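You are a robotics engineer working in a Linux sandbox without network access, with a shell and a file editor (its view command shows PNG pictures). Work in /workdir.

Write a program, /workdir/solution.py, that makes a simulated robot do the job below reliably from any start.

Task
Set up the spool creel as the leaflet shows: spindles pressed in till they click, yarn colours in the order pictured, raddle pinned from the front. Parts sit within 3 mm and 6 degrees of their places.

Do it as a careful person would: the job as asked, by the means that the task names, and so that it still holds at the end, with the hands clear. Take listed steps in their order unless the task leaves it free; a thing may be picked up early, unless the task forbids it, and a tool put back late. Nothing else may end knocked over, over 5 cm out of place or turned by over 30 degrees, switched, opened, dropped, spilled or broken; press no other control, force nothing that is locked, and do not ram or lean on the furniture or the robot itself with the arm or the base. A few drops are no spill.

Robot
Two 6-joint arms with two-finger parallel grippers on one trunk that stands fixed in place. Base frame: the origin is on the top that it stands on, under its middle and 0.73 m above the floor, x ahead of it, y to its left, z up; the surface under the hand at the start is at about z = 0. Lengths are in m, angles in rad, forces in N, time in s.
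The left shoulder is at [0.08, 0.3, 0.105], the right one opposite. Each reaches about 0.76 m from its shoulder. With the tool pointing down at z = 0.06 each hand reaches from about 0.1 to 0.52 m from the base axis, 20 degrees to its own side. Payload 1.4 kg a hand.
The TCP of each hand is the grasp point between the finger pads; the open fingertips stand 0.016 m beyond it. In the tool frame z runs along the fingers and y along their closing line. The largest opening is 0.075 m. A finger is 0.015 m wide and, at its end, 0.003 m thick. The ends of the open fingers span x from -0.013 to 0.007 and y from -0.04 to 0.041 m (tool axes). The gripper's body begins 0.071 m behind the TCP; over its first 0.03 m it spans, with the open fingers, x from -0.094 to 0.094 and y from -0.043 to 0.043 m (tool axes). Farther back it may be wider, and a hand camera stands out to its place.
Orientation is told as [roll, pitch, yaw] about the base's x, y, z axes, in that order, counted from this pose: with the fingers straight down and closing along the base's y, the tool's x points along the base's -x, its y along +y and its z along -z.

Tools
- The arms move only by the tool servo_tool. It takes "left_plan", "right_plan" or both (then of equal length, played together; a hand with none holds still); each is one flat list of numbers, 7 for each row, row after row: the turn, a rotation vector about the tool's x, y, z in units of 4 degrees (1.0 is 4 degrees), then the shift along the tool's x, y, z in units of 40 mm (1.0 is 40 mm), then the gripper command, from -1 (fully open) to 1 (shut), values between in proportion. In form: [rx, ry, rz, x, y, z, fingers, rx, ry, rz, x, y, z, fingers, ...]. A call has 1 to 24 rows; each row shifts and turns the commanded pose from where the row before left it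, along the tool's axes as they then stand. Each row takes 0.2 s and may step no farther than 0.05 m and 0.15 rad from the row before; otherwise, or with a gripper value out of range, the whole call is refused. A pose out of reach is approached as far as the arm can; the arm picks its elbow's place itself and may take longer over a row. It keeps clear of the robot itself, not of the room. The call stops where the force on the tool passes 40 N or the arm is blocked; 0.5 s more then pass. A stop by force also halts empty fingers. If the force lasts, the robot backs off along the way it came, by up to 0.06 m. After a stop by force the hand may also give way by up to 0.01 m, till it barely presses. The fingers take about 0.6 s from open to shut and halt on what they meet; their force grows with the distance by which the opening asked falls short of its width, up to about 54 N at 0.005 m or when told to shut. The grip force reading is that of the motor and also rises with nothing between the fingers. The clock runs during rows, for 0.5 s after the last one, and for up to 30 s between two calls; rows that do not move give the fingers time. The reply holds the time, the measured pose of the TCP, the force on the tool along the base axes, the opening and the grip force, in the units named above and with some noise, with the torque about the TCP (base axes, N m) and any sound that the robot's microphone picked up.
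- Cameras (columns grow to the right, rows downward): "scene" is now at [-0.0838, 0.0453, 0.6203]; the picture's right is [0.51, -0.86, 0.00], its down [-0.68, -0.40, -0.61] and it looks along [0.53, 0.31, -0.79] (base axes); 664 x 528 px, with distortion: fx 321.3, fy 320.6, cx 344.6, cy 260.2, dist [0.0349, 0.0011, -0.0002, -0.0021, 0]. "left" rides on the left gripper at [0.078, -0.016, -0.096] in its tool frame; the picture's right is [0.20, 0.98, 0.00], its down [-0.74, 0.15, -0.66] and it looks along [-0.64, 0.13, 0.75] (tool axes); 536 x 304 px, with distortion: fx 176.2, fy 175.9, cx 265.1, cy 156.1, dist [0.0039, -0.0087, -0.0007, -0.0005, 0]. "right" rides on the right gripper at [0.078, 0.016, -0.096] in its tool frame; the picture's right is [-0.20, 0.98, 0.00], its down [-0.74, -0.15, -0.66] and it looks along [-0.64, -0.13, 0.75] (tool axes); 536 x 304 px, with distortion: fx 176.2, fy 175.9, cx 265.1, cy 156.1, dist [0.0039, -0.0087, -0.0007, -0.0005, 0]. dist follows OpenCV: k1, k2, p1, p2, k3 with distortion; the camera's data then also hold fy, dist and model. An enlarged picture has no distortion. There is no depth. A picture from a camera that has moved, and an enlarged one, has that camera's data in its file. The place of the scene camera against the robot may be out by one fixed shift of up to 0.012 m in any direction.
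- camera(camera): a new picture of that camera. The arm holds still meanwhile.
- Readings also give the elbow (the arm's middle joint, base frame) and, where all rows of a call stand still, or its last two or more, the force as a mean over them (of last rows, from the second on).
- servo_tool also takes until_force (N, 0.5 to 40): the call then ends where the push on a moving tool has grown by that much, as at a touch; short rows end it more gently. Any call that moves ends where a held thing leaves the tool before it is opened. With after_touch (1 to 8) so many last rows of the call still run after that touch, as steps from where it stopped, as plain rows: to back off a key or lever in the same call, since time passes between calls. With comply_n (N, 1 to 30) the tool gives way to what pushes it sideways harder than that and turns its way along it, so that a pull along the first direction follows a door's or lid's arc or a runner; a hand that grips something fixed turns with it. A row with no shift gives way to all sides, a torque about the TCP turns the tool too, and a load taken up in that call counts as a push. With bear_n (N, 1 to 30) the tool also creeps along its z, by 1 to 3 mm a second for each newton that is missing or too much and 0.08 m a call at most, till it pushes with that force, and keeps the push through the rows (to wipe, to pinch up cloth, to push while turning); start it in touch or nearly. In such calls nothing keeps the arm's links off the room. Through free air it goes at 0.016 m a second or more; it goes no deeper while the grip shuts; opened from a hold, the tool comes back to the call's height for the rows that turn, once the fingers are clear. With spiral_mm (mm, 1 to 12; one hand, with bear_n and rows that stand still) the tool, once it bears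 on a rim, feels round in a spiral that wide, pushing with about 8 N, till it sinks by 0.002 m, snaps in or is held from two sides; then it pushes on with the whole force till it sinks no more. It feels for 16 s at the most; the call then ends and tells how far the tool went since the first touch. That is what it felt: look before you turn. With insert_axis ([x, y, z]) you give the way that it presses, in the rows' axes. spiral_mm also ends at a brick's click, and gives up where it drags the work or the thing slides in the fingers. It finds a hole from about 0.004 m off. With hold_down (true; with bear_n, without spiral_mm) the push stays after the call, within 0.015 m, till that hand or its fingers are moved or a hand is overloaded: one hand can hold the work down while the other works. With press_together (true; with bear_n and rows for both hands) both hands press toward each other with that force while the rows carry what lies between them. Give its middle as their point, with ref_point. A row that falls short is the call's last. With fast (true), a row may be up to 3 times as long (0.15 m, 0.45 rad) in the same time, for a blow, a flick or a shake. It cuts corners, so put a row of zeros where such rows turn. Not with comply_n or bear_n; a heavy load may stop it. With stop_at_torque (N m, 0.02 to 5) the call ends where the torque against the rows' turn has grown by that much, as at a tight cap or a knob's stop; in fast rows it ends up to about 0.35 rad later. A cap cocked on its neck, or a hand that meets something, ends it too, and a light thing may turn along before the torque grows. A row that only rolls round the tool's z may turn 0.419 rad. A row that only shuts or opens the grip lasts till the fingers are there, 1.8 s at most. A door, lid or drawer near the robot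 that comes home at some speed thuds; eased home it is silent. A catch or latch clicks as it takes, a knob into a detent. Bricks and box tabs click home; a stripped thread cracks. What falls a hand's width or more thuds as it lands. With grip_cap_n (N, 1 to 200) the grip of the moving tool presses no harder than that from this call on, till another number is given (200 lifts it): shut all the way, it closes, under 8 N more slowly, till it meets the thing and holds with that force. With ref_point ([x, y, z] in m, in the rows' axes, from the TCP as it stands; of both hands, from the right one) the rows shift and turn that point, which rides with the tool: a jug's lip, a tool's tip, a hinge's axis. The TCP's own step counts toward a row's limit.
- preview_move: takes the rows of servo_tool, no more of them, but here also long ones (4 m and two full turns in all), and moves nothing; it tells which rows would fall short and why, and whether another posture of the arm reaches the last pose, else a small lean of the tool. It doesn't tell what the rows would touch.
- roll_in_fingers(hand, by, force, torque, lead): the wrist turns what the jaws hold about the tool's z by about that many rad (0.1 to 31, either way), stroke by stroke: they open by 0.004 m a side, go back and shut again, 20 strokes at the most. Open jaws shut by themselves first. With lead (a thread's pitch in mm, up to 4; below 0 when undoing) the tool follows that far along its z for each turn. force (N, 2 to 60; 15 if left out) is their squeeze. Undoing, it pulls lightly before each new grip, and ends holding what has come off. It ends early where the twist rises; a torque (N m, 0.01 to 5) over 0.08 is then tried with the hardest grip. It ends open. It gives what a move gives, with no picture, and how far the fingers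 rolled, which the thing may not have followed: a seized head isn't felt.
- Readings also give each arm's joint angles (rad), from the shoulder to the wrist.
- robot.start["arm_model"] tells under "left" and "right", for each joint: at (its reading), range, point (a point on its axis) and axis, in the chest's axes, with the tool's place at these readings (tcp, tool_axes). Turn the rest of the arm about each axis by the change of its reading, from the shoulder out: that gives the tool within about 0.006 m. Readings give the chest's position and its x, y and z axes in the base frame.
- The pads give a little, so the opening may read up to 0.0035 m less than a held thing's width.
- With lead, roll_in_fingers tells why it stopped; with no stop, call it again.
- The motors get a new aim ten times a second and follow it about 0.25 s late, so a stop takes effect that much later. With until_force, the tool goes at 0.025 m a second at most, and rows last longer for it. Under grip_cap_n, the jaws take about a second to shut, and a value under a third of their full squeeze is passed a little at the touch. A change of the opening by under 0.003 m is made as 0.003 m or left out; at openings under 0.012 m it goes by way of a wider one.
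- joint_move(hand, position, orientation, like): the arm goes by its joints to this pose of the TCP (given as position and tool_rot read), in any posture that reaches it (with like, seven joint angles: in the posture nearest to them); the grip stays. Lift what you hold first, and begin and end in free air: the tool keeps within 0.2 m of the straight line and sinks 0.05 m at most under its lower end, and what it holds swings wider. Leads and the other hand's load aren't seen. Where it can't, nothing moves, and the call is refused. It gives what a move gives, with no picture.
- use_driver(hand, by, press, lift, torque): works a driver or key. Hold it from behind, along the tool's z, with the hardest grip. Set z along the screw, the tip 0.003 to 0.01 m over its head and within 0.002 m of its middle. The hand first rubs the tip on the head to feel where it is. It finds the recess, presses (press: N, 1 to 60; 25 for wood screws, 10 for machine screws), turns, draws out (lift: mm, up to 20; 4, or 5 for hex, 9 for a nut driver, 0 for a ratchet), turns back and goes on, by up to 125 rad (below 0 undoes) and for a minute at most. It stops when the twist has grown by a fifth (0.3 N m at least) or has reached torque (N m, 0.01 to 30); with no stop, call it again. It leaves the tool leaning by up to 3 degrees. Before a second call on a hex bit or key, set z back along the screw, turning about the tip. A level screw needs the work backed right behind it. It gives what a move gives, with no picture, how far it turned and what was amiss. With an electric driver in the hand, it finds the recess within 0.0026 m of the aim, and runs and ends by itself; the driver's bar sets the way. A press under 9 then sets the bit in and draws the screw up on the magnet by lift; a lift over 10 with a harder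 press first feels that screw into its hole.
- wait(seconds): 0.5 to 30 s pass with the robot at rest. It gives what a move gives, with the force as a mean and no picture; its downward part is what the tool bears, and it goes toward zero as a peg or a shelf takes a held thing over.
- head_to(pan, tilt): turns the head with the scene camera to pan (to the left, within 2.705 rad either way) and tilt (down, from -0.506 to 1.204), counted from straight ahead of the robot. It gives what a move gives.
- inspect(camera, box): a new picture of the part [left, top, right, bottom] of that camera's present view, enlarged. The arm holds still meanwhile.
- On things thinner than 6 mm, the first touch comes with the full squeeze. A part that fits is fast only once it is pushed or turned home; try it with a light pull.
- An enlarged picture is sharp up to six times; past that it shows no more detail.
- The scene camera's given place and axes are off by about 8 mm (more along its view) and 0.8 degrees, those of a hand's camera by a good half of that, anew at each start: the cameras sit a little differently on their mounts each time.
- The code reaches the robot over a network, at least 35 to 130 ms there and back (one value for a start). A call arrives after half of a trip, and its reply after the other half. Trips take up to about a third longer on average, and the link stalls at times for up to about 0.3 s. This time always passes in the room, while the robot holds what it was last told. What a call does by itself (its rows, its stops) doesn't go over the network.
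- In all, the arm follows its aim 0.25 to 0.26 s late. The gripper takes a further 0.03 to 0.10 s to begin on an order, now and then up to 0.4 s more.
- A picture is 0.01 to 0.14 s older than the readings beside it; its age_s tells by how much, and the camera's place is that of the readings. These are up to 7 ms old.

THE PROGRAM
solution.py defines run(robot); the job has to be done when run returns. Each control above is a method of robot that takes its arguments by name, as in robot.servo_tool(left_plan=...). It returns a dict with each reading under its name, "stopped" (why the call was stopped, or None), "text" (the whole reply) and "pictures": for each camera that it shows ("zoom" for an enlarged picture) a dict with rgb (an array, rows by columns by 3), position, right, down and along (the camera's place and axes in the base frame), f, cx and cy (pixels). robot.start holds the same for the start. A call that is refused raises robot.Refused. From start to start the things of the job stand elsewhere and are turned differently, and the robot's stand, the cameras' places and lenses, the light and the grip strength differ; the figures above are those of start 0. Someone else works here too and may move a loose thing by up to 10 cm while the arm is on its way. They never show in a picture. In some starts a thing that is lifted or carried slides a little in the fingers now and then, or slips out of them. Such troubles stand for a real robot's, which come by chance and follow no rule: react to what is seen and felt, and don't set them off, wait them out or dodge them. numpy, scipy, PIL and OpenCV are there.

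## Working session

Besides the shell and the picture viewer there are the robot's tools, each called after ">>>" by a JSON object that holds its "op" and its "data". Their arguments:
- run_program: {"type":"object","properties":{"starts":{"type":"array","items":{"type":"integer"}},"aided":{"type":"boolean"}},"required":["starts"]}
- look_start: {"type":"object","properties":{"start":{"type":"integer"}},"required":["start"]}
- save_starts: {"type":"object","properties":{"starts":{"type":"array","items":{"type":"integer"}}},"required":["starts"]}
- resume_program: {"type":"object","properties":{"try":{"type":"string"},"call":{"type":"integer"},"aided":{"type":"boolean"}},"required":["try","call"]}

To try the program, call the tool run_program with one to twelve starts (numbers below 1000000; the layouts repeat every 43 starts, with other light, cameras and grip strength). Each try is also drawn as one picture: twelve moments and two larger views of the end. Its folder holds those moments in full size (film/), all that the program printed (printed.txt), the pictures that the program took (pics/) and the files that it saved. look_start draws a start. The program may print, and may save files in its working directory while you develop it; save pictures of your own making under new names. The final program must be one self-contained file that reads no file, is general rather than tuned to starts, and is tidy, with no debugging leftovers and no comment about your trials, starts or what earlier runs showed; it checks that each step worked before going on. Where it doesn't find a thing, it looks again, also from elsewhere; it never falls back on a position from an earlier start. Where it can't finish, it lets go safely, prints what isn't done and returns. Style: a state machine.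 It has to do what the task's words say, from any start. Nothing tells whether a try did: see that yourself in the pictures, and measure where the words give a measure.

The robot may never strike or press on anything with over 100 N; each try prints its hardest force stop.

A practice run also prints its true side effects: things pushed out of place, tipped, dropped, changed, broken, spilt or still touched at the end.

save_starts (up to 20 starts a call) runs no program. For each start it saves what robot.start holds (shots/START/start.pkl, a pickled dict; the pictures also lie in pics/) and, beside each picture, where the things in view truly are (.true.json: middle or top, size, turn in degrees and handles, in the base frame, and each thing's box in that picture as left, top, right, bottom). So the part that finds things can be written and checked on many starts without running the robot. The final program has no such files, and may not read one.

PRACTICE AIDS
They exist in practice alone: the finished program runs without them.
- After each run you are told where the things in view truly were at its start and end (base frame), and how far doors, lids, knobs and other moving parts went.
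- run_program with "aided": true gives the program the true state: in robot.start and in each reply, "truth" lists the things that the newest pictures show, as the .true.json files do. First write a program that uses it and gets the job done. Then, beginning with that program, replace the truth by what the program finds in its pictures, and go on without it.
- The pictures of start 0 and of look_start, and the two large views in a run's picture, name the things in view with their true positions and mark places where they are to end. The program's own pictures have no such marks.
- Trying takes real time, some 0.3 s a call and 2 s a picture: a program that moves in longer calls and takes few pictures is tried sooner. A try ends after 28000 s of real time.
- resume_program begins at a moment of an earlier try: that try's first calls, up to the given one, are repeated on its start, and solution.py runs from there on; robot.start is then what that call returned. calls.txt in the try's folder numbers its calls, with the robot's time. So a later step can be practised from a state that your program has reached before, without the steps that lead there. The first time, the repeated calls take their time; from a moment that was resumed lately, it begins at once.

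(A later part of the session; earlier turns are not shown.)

```bash
cd /workdir && wc -l src/*.py *.py && cat src/a_geom.py src/b_body.py
```

```text
   199 src/a_geom.py
   122 src/b_body.py
   145 src/c_vision.py
   141 src/d_kit.py
   221 src/e_robot.py
   151 src/f_plan.py
   101 src/g_look.py
     8 an4.py
    52 cal0.py
    36 cal1.py
    44 cal2.py
    25 dev0.py
    19 dev1.py
    31 dev_trace.py
    20 exp1.py
    13 exp2.py
    23 exp3.py
    12 exp4.py
    32 exp5.py
    31 exp6.py
    72 exp_common.py
    23 fake.py
    90 geo0.py
    22 geo1.py
    39 geo2.py
    33 geo3.py
    14 geo4.py
    30 geo5.py
    28 geo6.py
    33 kin.py
     9 o1.py
     5 sh.py
  1215 solution.py
    20 stub.py
    86 t_bundle.py
    20 t_cal.py
    22 t_ekf.py
    27 t_pin.py
    33 t_plan.py
    26 tools.py
  3273 total
import collections
import itertools

import cv2
import numpy as np
from scipy.spatial.transform import Rotation

EX, EY, EZ = np.eye(3)
DEG = np.pi / 180


# ----------------------------------------------------------------------------------------------
# Poses (4 x 4 matrices) and shapes
# ----------------------------------------------------------------------------------------------

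def turn(vector):
    """Rotation matrix of a rotation vector."""
    return cv2.Rodrigues(np.array(vector, float))[0]


def turn_vector(matrix):
    return Rotation.from_matrix(matrix).as_rotvec()


def pose(position=(0, 0, 0), rotation=None):
    out = np.eye(4)
    out[:3, 3] = position
    if rotation is not None:
        out[:3, :3] = rotation
    return out


def flat_pose(x, y, yaw=0.0, z=0.0):
    return pose((x, y, z), turn(EZ * yaw))


def inverse(a):
    return pose(-a[:3, :3].T @ a[:3, 3], a[:3, :3].T)


def apply(a, points):
    return np.asarray(points, float) @ a[:3, :3].T + a[:3, 3]


def nudged(a, step):
    """Pose a, shifted by step[:3] and turned about its origin by step[3:], in the outer axes."""
    return pose(a[:3, 3] + step[:3], turn(step[3:]) @ a[:3, :3])


def gap(a, b):
    """The step that nudges pose a onto pose b."""
    return np.r_[b[:3, 3] - a[:3, 3], turn_vector(b[:3, :3] @ a[:3, :3].T)]


def shifted(a, shift):
    return pose(a[:3, 3] + shift, a[:3, :3])


def norm(v, axis=None):
    return np.linalg.norm(v, axis=axis)


def unit(v):
    return v / np.maximum(np.linalg.norm(v, axis=-1, keepdims=True), 1e-12)


def angle_between(a, b):
    return float(np.arccos(np.clip(unit(a) @ unit(b), -1, 1)))


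def yaw_of(a):
    return float(np.arctan2(a[1, 0], a[0, 0]))


def wrapped(angle, period=2 * np.pi):
    return (angle + period / 2) % period - period / 2


class Shape:
    """Boxes and rods along a thing's own axes, and the edges that a camera can see on it."""

    def __init__(self, spacing=0.002):
        self.spacing = spacing
        self.boxes, self.rods, self.barrels = [], [], []
        self.points, self.tangents = np.zeros((0, 3)), np.zeros((0, 3))
        self.facing = np.zeros((0, 3))
        self.low, self.high = np.full(3, np.inf), np.full(3, -np.inf)

    def _fill(self, low, high):
        self.low, self.high = np.minimum(self.low, low), np.maximum(self.high, high)

    def _edge(self, points, tangents, facing=(0, 0, 0)):
        self.points = np.vstack([self.points, points])
        self.tangents = np.vstack([self.tangents, np.broadcast_to(tangents, points.shape)])
        self.facing = np.vstack([self.facing, np.broadcast_to(facing, points.shape)])
        return self

    def line(self, a, b, facing=(0, 0, 0)):
        a, b = np.array(a, float), np.array(b, float)
        count = int(np.clip(norm(b - a) / self.spacing, 2, 60))
        return self._edge(a + np.outer((np.arange(count) + 0.5) / count, b - a), unit(b - a), facing)

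    def loop(self, corners, facing=(0, 0, 0)):
        for a, b in zip(corners, np.roll(corners, -1, 0)):
            self.line(a, b, facing)
        return self

    def ring(self, centre, axis, radius, facing=0):
        count = int(np.clip(2 * np.pi * radius / self.spacing, 16, 48))
        angles = np.arange(count)[:, None] * 2 * np.pi / count
        u, v = np.eye(3)[(axis + 1) % 3], np.eye(3)[(axis + 2) % 3]
        return self._edge(centre + radius * (np.cos(angles) * u + np.sin(angles) * v),
                          np.cos(angles) * v - np.sin(angles) * u, facing * np.eye(3)[axis])

    def prism(self, outline, axis, low, high):
        """Edges of a flat outline, drawn out along an axis."""
        ends = [np.insert(np.array(outline, float), axis, level, 1) for level in (low, high)]
        for a, b in zip(*ends):
            self.line(a, b)
        return self.loop(ends[0]).loop(ends[1])

    def box(self, low, high, edges=True):
        low, high = np.array(low, float), np.array(high, float)
        self.boxes.append(((low + high) / 2, (high - low) / 2))
        self._fill(low, high)
        if edges:
            self.prism([low[:2], (high[0], low[1]), high[:2], (low[0], high[1])], 2, low[2], high[2])
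        return self

    def rod(self, at, axis, low, high, radius, rims=(True, True), edges=True):
        a, b = (np.insert(np.array(at, float), axis, level) for level in (low, high))
        self.rods.append(((a + b) / 2, axis, radius, (high - low) / 2))
        self._fill(a - np.insert([radius] * 2, axis, 0), b + np.insert([radius] * 2, axis, 0))
        if edges:
            self.barrels.append((a, b, radius))
            for end, rim in zip((a, b), rims):
                if rim:
                    self.ring(end, axis, radius)
        return self

    def edges_from(self, eye):
        """Points and tangents of the edges, with the rods' outlines as seen from the eye."""
        front = ((eye - self.points) * self.facing).sum(1) >= 0
        points, tangents = [self.points[front]], [self.tangents[front]]
        for a, b, radius in self.barrels:
            along = unit(b - a)
            across = eye - a - along * (along @ (eye - a))
            if norm(across) > 1.2 * radius:
                cosine = radius / norm(across)
                count = int(np.clip(norm(b - a) / self.spacing, 3, 40))
                spine = a + np.outer((np.arange(count) + 0.5) / count, b - a)
                for sign in (1, -1):
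                    side = sign * np.sqrt(1 - cosine ** 2) * np.cross(along, unit(across))
                    points.append(spine + radius * (cosine * unit(across) + side))
                    tangents.append(np.tile(along, (count, 1)))
        return np.vstack(points), np.vstack(tangents)

    def first_hit(self, eye, points, grow=0.0):
        """How far along each line from the eye to a point the shape begins (1: at the point)."""
        way = points - eye
        way = np.where(np.abs(way) < 1e-9, 1e-9, way)
        best = np.full(len(points), np.inf)
        for centre, half in self.boxes:
            a, b = (centre - half - grow - eye) / way, (centre + half + grow - eye) / way
            near, far = np.minimum(a, b).max(1), np.maximum(a, b).min(1)
            best = np.where((near < far) & (far > 0), np.minimum(best, near), best)
        for centre, axis, radius, half in self.rods:
            flat = [i for i in range(3) if i != axis]
            start, d = (eye - centre)[flat], way[:, flat]
            square, middle = (d * d).sum(1), -(d @ start)
            root = middle ** 2 - square * (start @ start - (radius + grow) ** 2)
            reach = np.sqrt(np.maximum(root, 0))
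            a, b = ((centre[axis] + s * (half + grow) - eye[axis]) / way[:, axis] for s in (-1, 1))
            near = np.maximum((middle - reach) / square, np.minimum(a, b))
            far = np.minimum((middle + reach) / square, np.maximum(a, b))
            best = np.where((root > 0) & (near < far) & (far > 0), np.minimum(best, near), best)
        return best

    def distance(self, points):
        """Signed distance of points from the shape."""
        best = np.full(len(points), np.inf)
        beyond = [np.abs(points - centre) - half for centre, half in self.boxes]
        for centre, axis, radius, half in self.rods:
            d = points - centre
            beyond.append(np.c_[norm(np.delete(d, axis, 1), 1) - radius, np.abs(d[:, axis]) - half])
        for d in beyond:
            best = np.minimum(best, norm(np.maximum(d, 0), 1) + np.minimum(d.max(1), 0))
        return best

    def corners(self):
        """Corners of the box round the whole shape."""
        return np.array(list(itertools.product(*zip(self.low, self.high))))

    def skin(self, spacing):
        """Points spread over the surface."""
        ticks = [np.linspace(a, b, int((b - a) / 0.001) + 1) for a, b in zip(self.low, self.high)]
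        grid = np.stack(np.meshgrid(*ticks), -1).reshape(-1, 3)
        points = np.vstack([self.points, grid[np.abs(self.distance(grid)) < 0.0005]])
        return points[np.unique(np.round(points / spacing), axis=0, return_index=True)[1]]


# ----------------------------------------------------------------------------------------------
# The arms: kinematics and bodies. Joint angles count from the upper arm upright, the rest level.
# ----------------------------------------------------------------------------------------------

JOINT_AXES = (2, 1, 1, 1, 2, 0)
JOINT_PLACES = np.array([(0, 0, 0), (0.02, 0, 0.105), (0, 0, 0.264), (0.245, 0, 0.06), (0.074, 0, 0), (0, 0, 0)])
JOINT_LOW = np.array([-2.58, -1.536, -1.25, -1.536, -1.536, -2.059])
JOINT_HIGH = np.array([2.58, 2.059, 1.483, 1.536, 1.536, 2.059])
FLANGE = pose((0.166, 0, -0.044), turn(EY * np.pi / 2))
WIDEST = 0.075
FINGERTIP = 0.016


def link_poses(q):
    """Poses of the six links in the arm's base frame, the last one being the tool's. q: (..., 6)."""
    q = np.asarray(q, float)
    poses = []
    for j, axis in enumerate(JOINT_AXES):
        step = np.zeros(q.shape[:-1] + (4, 4)) + pose(JOINT_PLACES[j])
        u, v = (axis + 1) % 3, (axis + 2) % 3
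        step[..., u, u] = step[..., v, v] = np.cos(q[..., j])
        step[..., v, u], step[..., u, v] = np.sin(q[..., j]), -np.sin(q[..., j])
        poses.append(poses[-1] @ step if poses else step)
    poses[-1] = poses[-1] @ FLANGE
    return np.stack(poses, -3)


def tool_pose(q):
    return link_poses(q)[..., -1, :, :]


def joints_for(tools):
    """Joint angles for tool poses in the arm's base frame; not a number where out of reach."""
    wrist = tools @ inverse(FLANGE)
    x, y, z = np.moveaxis(wrist[..., :3, 3], -1, 0)
    swing = np.arctan2(y, x)
    cosine, sine = np.cos(swing)[..., None], np.sin(swing)[..., None]
    ahead = cosine * wrist[..., 0, :3] + sine * wrist[..., 1, :3]
    aside = cosine * wrist[..., 1, :3] - sine * wrist[..., 0, :3]
    pitch = wrapped(np.arctan2(-wrist[..., 2, 0], ahead[..., 0]) - np.pi / 2) + np.pi / 2
    out = np.hypot(x, y) - JOINT_PLACES[1, 0] - JOINT_PLACES[4, 0] * np.cos(pitch)
    up = z - JOINT_PLACES[1, 2] + JOINT_PLACES[4, 0] * np.sin(pitch)
    upper, fore, span = JOINT_PLACES[2, 2], norm(JOINT_PLACES[3]), np.hypot(out, up)
    with np.errstate(invalid="ignore"):
        shoulder = np.arctan2(out, up) - np.arccos((span ** 2 + upper ** 2 - fore ** 2) / (2 * span * upper))
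        elbow = np.arccos((span ** 2 - upper ** 2 - fore ** 2) / (2 * upper * fore))
    elbow = elbow - np.arctan2(JOINT_PLACES[3, 0], JOINT_PLACES[3, 2])
    return np.stack([swing, shoulder, elbow, pitch - shoulder - elbow, np.arcsin(np.clip(aside[..., 0], -1, 1)),
                     np.arctan2(-aside[..., 2], aside[..., 1])], -1)


def joint_room(q):
    """Angle left to the nearest joint limit; below zero where the pose is out of reach."""
    return np.nan_to_num(np.minimum(q - JOINT_LOW, JOINT_HIGH - q).min(-1), nan=-1.0)


def finger_section(z):
    """Thickness of a finger, and the x of its slanted edge, at a z of the tool's frame."""
    return (np.interp(z, (-0.058, -0.028, -0.008, 0.016), (0.024, 0.014, 0.007, 0.003)),
            np.interp(z, (-0.05, -0.035, 0.016), (-0.095, -0.055, -0.008)))


def finger_balls(opening):
    """Balls (x, y, z, radius) that fill both fingers."""
    balls = []
    for z in (0.0135, 0.009, 0.004, -0.0015, -0.008, -0.016, -0.026, -0.038, -0.05):
        thickness, slant = finger_section(z)
        radius = max(thickness / 2, 0.0025)
        first, last = 0.007 - radius, slant + radius
        for x in np.linspace(first, last, int((first - last) / (1.7 * radius)) + 2):
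            balls += [(x, side * (opening + thickness) / 2, z, radius) for side in (1, -1)]
    return np.array(balls)


def hand_balls(camera):
    """Balls that fill the gripper's body and its camera."""
    body = [(x, y, -0.07, 0.018) for x in (-0.08, -0.056, -0.031, -0.007) for y in (-0.028, 0, 0.028)]
    motor = [(-0.044, 0, z, 0.034) for z in (-0.11, -0.14, -0.17)]
    seat = np.array(camera) + (0.005, 0, -0.016)
    return np.array(body + motor + [(*seat, 0.023), (0.048, seat[1], -0.107, 0.012), (0.02, seat[1], -0.1, 0.012)])


def gripper_shape(opening):
    """What the gripper hides from its camera."""
    shape = Shape().box((-0.094, -0.043, -0.083), (0.007, 0.043, -0.052), False)
    for side in (1, -1):
        for front, back in itertools.pairwise((0.016, 0.01, 0.003, -0.005, -0.014, -0.025, -0.038, -0.052)):
            thickness, slant = finger_section(back)
            inner, outer = sorted((side * opening / 2, side * (opening / 2 + thickness)))
            shape.box((slant, inner, back), (0.007, outer, front), False)
    return shape


def finger_edges(opening):
    """The edges of the fingers that the hand's camera sees."""
    shape = Shape()
    for side in (1, -1):
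        def at(x, y, z):
            return x, side * (opening / 2 + y), z
        shape.line(at(0.007, 0.0003, 0.016), at(0.007, 0.0025, 0.016))
        shape.line(at(0.007, 0.0028, 0.014), at(0.007, 0.006, -0.004))
        shape.line(at(0.007, 0.00715, -0.01), at(0.007, 0.0197, -0.04))
        shape.line(at(-0.0121, 0, 0.012), at(-0.0462, 0.0018, -0.028), (0, -side, 0))
    return shape


LINKS = [
    Shape().rod((0, 0), 2, 0, 0.085, 0.036).rod((0.02, 0.105), 1, -0.037, 0.037, 0.034),
    Shape().box((-0.028, -0.03, 0.02), (0.028, 0.03, 0.25)).rod((0, 0.264), 1, -0.042, 0.042, 0.036),
    Shape().box((0, -0.042, 0), (0.09, 0.042, 0.085)).box((0.09, -0.025, 0.035), (0.275, 0.025, 0.085)),
    Shape().rod((0.074, 0), 2, 0.02, 0.085, 0.032).box((0, -0.035, -0.02), (0.06, 0.035, 0.06)),
    Shape().rod((0, 0), 0, -0.035, 0.04, 0.032),
    Shape().box((-0.094, -0.043, -0.083), (0.007, 0.043, -0.05)).rod((-0.044, 0), 2, -0.175, -0.083, 0.031)
    .box((-0.05, -0.045, -0.05), (0.007, 0.045, FINGERTIP)).box((0, -0.035, -0.13), (0.102, 0.035, -0.094)),
]
LINK_BALLS = {
    1: np.array([(0, 0, z, 0.038) for z in (0.09, 0.135, 0.18, 0.225)] + [(0, 0, 0.264, 0.052)]),
    2: np.array([(0.03, 0, 0.05, 0.055)] + [(x, 0, 0.06, 0.036) for x in (0.1, 0.15, 0.2)] + [(0.245, 0, 0.06, 0.045)]),
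    3: np.array([(0.04, 0, 0.045, 0.042), (0.074, 0, 0.055, 0.042)]),
}
```

```bash
cd /workdir && cat src/c_vision.py src/d_kit.py
```

```text
# ----------------------------------------------------------------------------------------------
# Pictures, and fitting the edges of known shapes to them
# ----------------------------------------------------------------------------------------------

def camera_pose(picture):
    axes = np.array([picture["right"], picture["down"], picture["along"]], float).T
    return pose(picture["position"], Rotation.from_matrix(axes).as_matrix())


class View:
    """A picture without distortion. told is the camera's pose as read, eye the best known one."""

    def __init__(self, picture):
        self.rgb = np.ascontiguousarray(picture["rgb"])
        self.f, self.centre = picture["f"], np.array([picture["cx"], picture["cy"]])
        self.size = np.array(self.rgb.shape[1::-1])
        self.told = self.eye = camera_pose(picture)
        self.smooth = cv2.GaussianBlur(self.rgb.astype(np.float32), (0, 0), 0.7)

    def pixels(self, local):
        return local[..., :2] / np.maximum(local[..., 2:], 1e-3) * self.f + self.centre

    def project(self, points):
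        return self.pixels(apply(inverse(self.eye), points))

    def inside(self, pixels, border=3):
        return ((pixels > border) & (pixels < self.size - 1 - border)).all(-1)

    def rays(self, pixels):
        flat = (np.asarray(pixels, float) - self.centre) / self.f
        return np.concatenate([flat, np.ones_like(flat[..., :1])], -1) @ self.eye[:3, :3].T

    def on_level(self, pixels, z):
        rays = self.rays(pixels)
        return self.eye[:3, 3] + rays * (z - self.eye[2, 3]) / np.minimum(rays[..., 2:], -1e-3)

    def sample(self, pixels, image=None):
        """Values of the image at an array of pixels of any shape."""
        image = self.smooth if image is None else image
        flat = pixels.reshape(-1, 2).astype(np.float32)
        grid = np.pad(flat, ((0, 512 - len(flat) % 512), (0, 0))).reshape(-1, 512, 2)
        values = cv2.remap(image, grid, None, cv2.INTER_LINEAR, borderMode=cv2.BORDER_REPLICATE)
        return values.reshape(-1, *image.shape[2:])[:len(flat)].reshape(pixels.shape[:-1] + image.shape[2:])


def visible_edges(view, shape, placed, hiders=(), most=260):
    """Edge points and tangents that show in the view. Poses are given in the camera's frame."""
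    eye = inverse(placed)[:3, 3]
    points, tangents = shape.edges_from(eye)
    local = apply(placed, points)
    keep = (local[:, 2] > 0.02) & view.inside(view.pixels(local))
    keep &= norm(np.cross(tangents, unit(points - eye)), 1) > 0.15
    points, tangents, local = points[keep], tangents[keep], local[keep]
    keep = shape.first_hit(eye, points, -0.0002) > 1 - 0.0008 / norm(local, 1)
    for other, other_placed, grow in hiders:
        back = inverse(other_placed)
        keep &= other.first_hit(back[:3, 3], apply(back, local), grow) > 1 - 0.004 / norm(local, 1)
    chosen = np.flatnonzero(keep)
    if len(chosen) > most:
        chosen = chosen[np.linspace(0, len(chosen) - 1, most).astype(int)]
    return points[chosen], tangents[chosen]


def edge_normals(view, placed, points, tangents):
    pixels = view.pixels(apply(placed, points))
    along = unit(view.pixels(apply(placed, points + 1e-4 * tangents)) - pixels)
    return pixels, along[:, ::-1] * (1, -1)


def edge_candidates(view, pixels, normals, reach, count=3):
    """Offsets along the normals of the clearest edges within reach, and how clear each is (0..1)."""
    steps = np.arange(-reach - 2, reach + 3)
    aside = np.array([-1.5, 0, 1.5])[:, None, None, None] * (normals[:, ::-1] * (1, -1))[:, None]
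    where = pixels[:, None] + steps[:, None] * normals[:, None]
    colours = view.sample(where + aside).mean(0)
    level = (colours[:, 3:-1] + colours[:, 1:-3]).mean(2) / 2 + 50
    slope = norm(colours[:, 2:] - colours[:, :-2], 2)
    before, middle, after = slope[:, :-2], slope[:, 1:-1], slope[:, 2:]
    peaks = np.where((middle > before) & (middle >= after) & view.inside(where[:, 2:-2], 1), middle / level, 0)
    offsets = steps[2:-2] + 0.5 * (before - after) / np.minimum(before - 2 * middle + after, -1e-6)
    order = np.argsort(-peaks, 1)[:, :count]
    clear = np.clip((np.take_along_axis(peaks, order, 1) - 0.03) / 0.12, 0, 1)
    return np.take_along_axis(offsets, order, 1), clear


class Fit:
    """Finds the parameters at which the edges of shapes lie on the edges in pictures.

    scene(x) lists (view, shape, the shape's pose in the camera's frame, hiders) for parameters x,
    which are expected about zero with the given covariance.
    """

    def __init__(self, scene, covariance, start=None):
        self.scene, self.prior = scene, np.linalg.inv(covariance)
        self.x = np.zeros(len(covariance)) if start is None else np.array(start, float)
        self.covariance, self.information = covariance, np.zeros_like(covariance)
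        self.support, self.counts = [], []

    def _measure(self, reach):
        terms = self.scene(self.x)
        moved = [self.scene(self.x + 1e-5 * e) for e in np.eye(len(self.x))]
        found = []
        for k, (view, shape, placed, hiders) in enumerate(terms):
            points, tangents = visible_edges(view, shape, placed, hiders)
            pixels, normals = edge_normals(view, placed, points, tangents)
            slopes = [((view.pixels(apply(m[k][2], points)) - pixels) * normals).sum(1) / 1e-5 for m in moved]
            found.append((np.array(slopes).T, *edge_candidates(view, pixels, normals, reach)))
        self.counts = [len(f[0]) for f in found]
        return [np.vstack(part) for part in zip(*found)]

    def _best_step(self, slopes, offsets, clear, widths, step):
        for width in widths:
            misses = offsets - (slopes @ step)[:, None]
            weights = clear * np.exp(-0.5 * (misses / width) ** 2)
            weights /= weights.sum(1, keepdims=True) + 0.3
            noise = 4 * max(width, 1.0) ** 2
            information = slopes.T @ (weights.sum(1)[:, None] * slopes) / noise
            pull = slopes.T @ (weights * offsets).sum(1) / noise - self.prior @ self.x
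            step = np.linalg.solve(information + self.prior, pull)
        misses = offsets - (slopes @ step)[:, None]
        hits = (clear * np.exp(-0.5 * (misses / 1.2) ** 2)).max(1)
        score = hits.sum() - 0.5 * (self.x + step) @ self.prior @ (self.x + step)
        return score, step, information, hits

    def run(self, reach=12, tries=12):
        """Fits within so many pixels of the start, from several first guesses; returns itself."""
        random = np.random.default_rng(0)
        for stage, now in enumerate((reach, max(4, reach // 3), 3)):
            slopes, offsets, clear = self._measure(int(now))
            if not len(slopes):
                self.support = [0.0] * len(self.counts)
                return self
            zero = np.zeros(len(self.x))
            results = [self._best_step(slopes, offsets, clear, np.geomspace(now / 2, 0.8, 8), zero)]
            for _ in range(tries if stage == 0 else 0):
                guess = random.multivariate_normal(zero, self.covariance)
                guess *= min(1, 0.5 * now / (np.std(slopes @ guess) + 1e-9))
                results.append(self._best_step(slopes, offsets, clear, np.geomspace(max(now / 4, 1), 0.8, 8), guess))
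            self.score, step, self.information, hits = max(results, key=lambda r: r[0])
            self.x = self.x + step
        self.covariance = np.linalg.inv(self.information + self.prior)
        self.support = [float(h.mean()) if len(h) else 0.0 for h in np.split(hits, np.cumsum(self.counts)[:-1])]
        return self


# ----------------------------------------------------------------------------------------------
# The kit. A part's origin is the end that goes in first, and its z points out of its seat.
# ----------------------------------------------------------------------------------------------

PAD = np.array([-0.003, 0, 0.003])
DOWN = np.diag([-1.0, 1.0, -1.0])
Grasp = collections.namedtuple("Grasp", "tool width cost")


def grasps(width, heights, tilts, azimuth=0, along=(0,)):
    """Tool poses in a part's frame. heights maps where the pads may sit to what that costs."""
    found = []
    for (height, cost), tilt, y in itertools.product(heights.items(), tilts, along):
        rotation = turn(EZ * azimuth * DEG) @ turn(-EY * tilt * DEG) @ DOWN
        found.append(Grasp(pose((0, y, height), rotation) @ pose(-PAD), width, cost))
    return found


class Kind:
    """A sort of thing: its shape, its turns that look alike, and for a part how it is handled."""

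    def __init__(self, name, shape, turns=1, depth=0.0, holds=(), squeeze=200):
        self.name, self.shape, self.depth, self.squeeze = name, shape, depth, squeeze
        self.round = turns > 2
        self.turns = np.array([flat_pose(0, 0, 2 * np.pi * k / turns) for k in range(turns)])
        self.corners = shape.corners()
        self.middle = self.corners.mean(0)
        if holds:
            skin = shape.skin(0.009)
            self.balls = np.c_[skin, np.full(len(skin), 0.001)]
            hand = np.vstack([hand_balls((0.078, y, -0.096)) for y in (0.016, -0.016)])
            self.grasps = [g for g in holds if (shape.distance(apply(g.tool, hand[:, :3])) - hand[:, 3]).min() > 0.004]


class Thing:
    def __init__(self, kind, placed, colour=None):
        self.kind, self.pose, self.colour = kind, placed, colour
        self.seat = None

    @property
    def name(self):
        return f"{self.colour} {self.kind.name}" if self.colour else self.kind.name

    @property
    def middle(self):
        return apply(self.pose, self.kind.middle)

    def corners(self):
        return apply(self.pose, self.kind.corners)


def socket(shape, x, y, z, half_x, half_y):
    return shape.loop(np.array([(x + a * half_x, y + b * half_y, z) for a, b in ((1, 1), (-1, 1), (-1, -1), (1, -1))]), EZ)


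def board_shape():
    shape = Shape().box((-0.087, -0.17, 0), (0.087, 0.17, BOARD_TOP))
    for x, y in HOLES:
        shape.ring((x, y, BOARD_TOP), 2, 0.0041, 1)
    for x, y in SOCKETS:
        socket(shape, x, y, BOARD_TOP, 0.0092, 0.0072)
    return shape


def holder_shape():
    shape = Shape().box((-0.0219, -0.0523, 0), (0.0219, 0.0523, 0.0177))
    for y in (0.0325, -0.0325):
        socket(shape, 0, y, 0.0177, 0.01, 0.008)
    return shape


def rests_shape():
    shape = Shape()
    for y, side in itertools.product((0.09, -0.09), (1, -1)):
        near, far = sorted((side * 0.006, side * 0.0148))
        shape.box((near, y - 0.0118, 0), (far, y + 0.0118, 0.0171))
    return shape


def spindle_shape():
    shape = Shape().rod((0, 0), 2, 0, 0.0143, 0.004, (False, False)).rod((0, 0), 2, 0.0143, 0.0252, 0.0119)
    return shape.rod((0, 0), 2, 0.0252, 0.103, 0.004, (False, False)).rod((0, 0), 2, 0.103, 0.106, 0.002, edges=False)


def spool_shape():
    shape = Shape().rod((0, 0), 2, 0.002, 0.066, 0.0218).rod((0, 0), 2, 0, 0.068, 0.007, edges=False)
    return shape.ring((0, 0, 0.068), 2, 0.0046, 1).ring((0, 0, 0), 2, 0.0046, -1)


def post_shape():
    shape = Shape().box((-0.009, -0.007, 0.0016), (0.009, 0.007, 0.016)).box((-0.007, -0.005, 0), (0.007, 0.005, 0.002), False)
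    shape.box((-0.01475, -0.01175, 0.016), (0.01475, 0.01175, 0.0617), False)
    half = [(0.01475, 0.016), (0.01475, 0.0856), (0.00555, 0.0856), (0.00555, 0.0617)]
    shape.prism(half + [(-x, z) for x, z in half[::-1]], 1, -0.01175, 0.01175)
    for side in (1, -1):
        near, far = sorted((side * 0.00555, side * 0.01475))
        shape.box((near, -0.01175, 0.0617), (far, 0.01175, 0.0856), False)
        shape.ring((side * 0.015, 0, POST_EYE), 0, 0.0035, side)
    return shape


def raddle_shape():
    shape = Shape().box((-0.0049, -0.1222, 0), (0.0049, 0.1222, 0.009), False).box((-0.0049, -0.15, 0.009), (0.0049, 0.15, 0.0294), False)
    half = [(0.1222, 0), (0.1222, 0.009), (0.1499, 0.009), (0.1499, 0.0294)]
    shape.prism(half + [(-y, z) for y, z in half[::-1]], 0, -0.0049, 0.0049)
    for end in (1, -1):
        for side in (1, -1):
            shape.ring((side * 0.005, end * 0.135, RADDLE_EYE), 0, 0.0038, side)
        for y in (0.025, 0.05, 0.075, 0.1):
            shape.rod((0, end * y), 2, 0.0294, 0.049, 0.0019, (False, False))
    return shape


def pin_shape():
    shape = Shape().rod((0, 0), 2, 0.0015, 0.0348, 0.003, (False, False)).rod((0, 0), 2, 0.0348, 0.048, 0.0079)
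    return shape.rod((0, 0), 2, 0, 0.0015, 0.0016, edges=False).rod((0, 0), 2, 0.048, 0.051, 0.0049, edges=False).ring((0, 0, 0.051), 2, 0.0049, 1)


BOARD_TOP = 0.024
POST_EYE = 0.073
RADDLE_EYE = 0.0191
HOLES = np.array([(0.058, 0.125), (0, 0.075), (0.058, 0.025), (0, -0.025), (0.058, -0.075), (0, -0.125)])
SOCKETS = np.array([(-0.062, 0.135), (-0.062, -0.135)])

BOARD = Kind("base", board_shape())
RACK = Kind("spindle rack", Shape().box((-0.015, -0.09, 0), (0.015, 0.09, 0.0177)))
HOLDER = Kind("post holder", holder_shape())
BLOCK = Kind("pin block", Shape().box((-0.0124, -0.0449, 0), (0.0124, 0.0449, 0.0396)))
RESTS = Kind("raddle rests", rests_shape())

SPINDLE = Kind("spindle", spindle_shape(), 24, 0.014,
               grasps(0.008, {0.058: 0, 0.07: 0.15, 0.085: 0.4, 0.097: 0.8}, range(0, 76, 15)))
SPOOL = Kind("spool", spool_shape(), 24, 0.08, grasps(0.044, {0.04: 0, 0.052: 0.1}, range(-30, 76, 15)), 25)
POST = Kind("post", post_shape(), 2, 0.016,
            grasps(0.024, {0.048: 0}, range(-60, 76, 15)) + grasps(0.03, {0.055: 0, 0.075: 0.15}, range(-60, 76, 15), 90))
RADDLE = Kind("raddle", raddle_shape(), 2, 0.034,
              grasps(0.01, {0.02: 0}, range(-45, 46, 15), 90, (0, 0.037, -0.037, 0.062, -0.062)))
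PIN = Kind("pin", pin_shape(), 24, 0.035,
           grasps(0.016, {0.0505: 0, 0.0525: 0.3, 0.055: 0.8}, range(-60, 31, 10)) + grasps(0.016, {0.048: 0, 0.051: 0.5}, range(60, 121, 10)))
```

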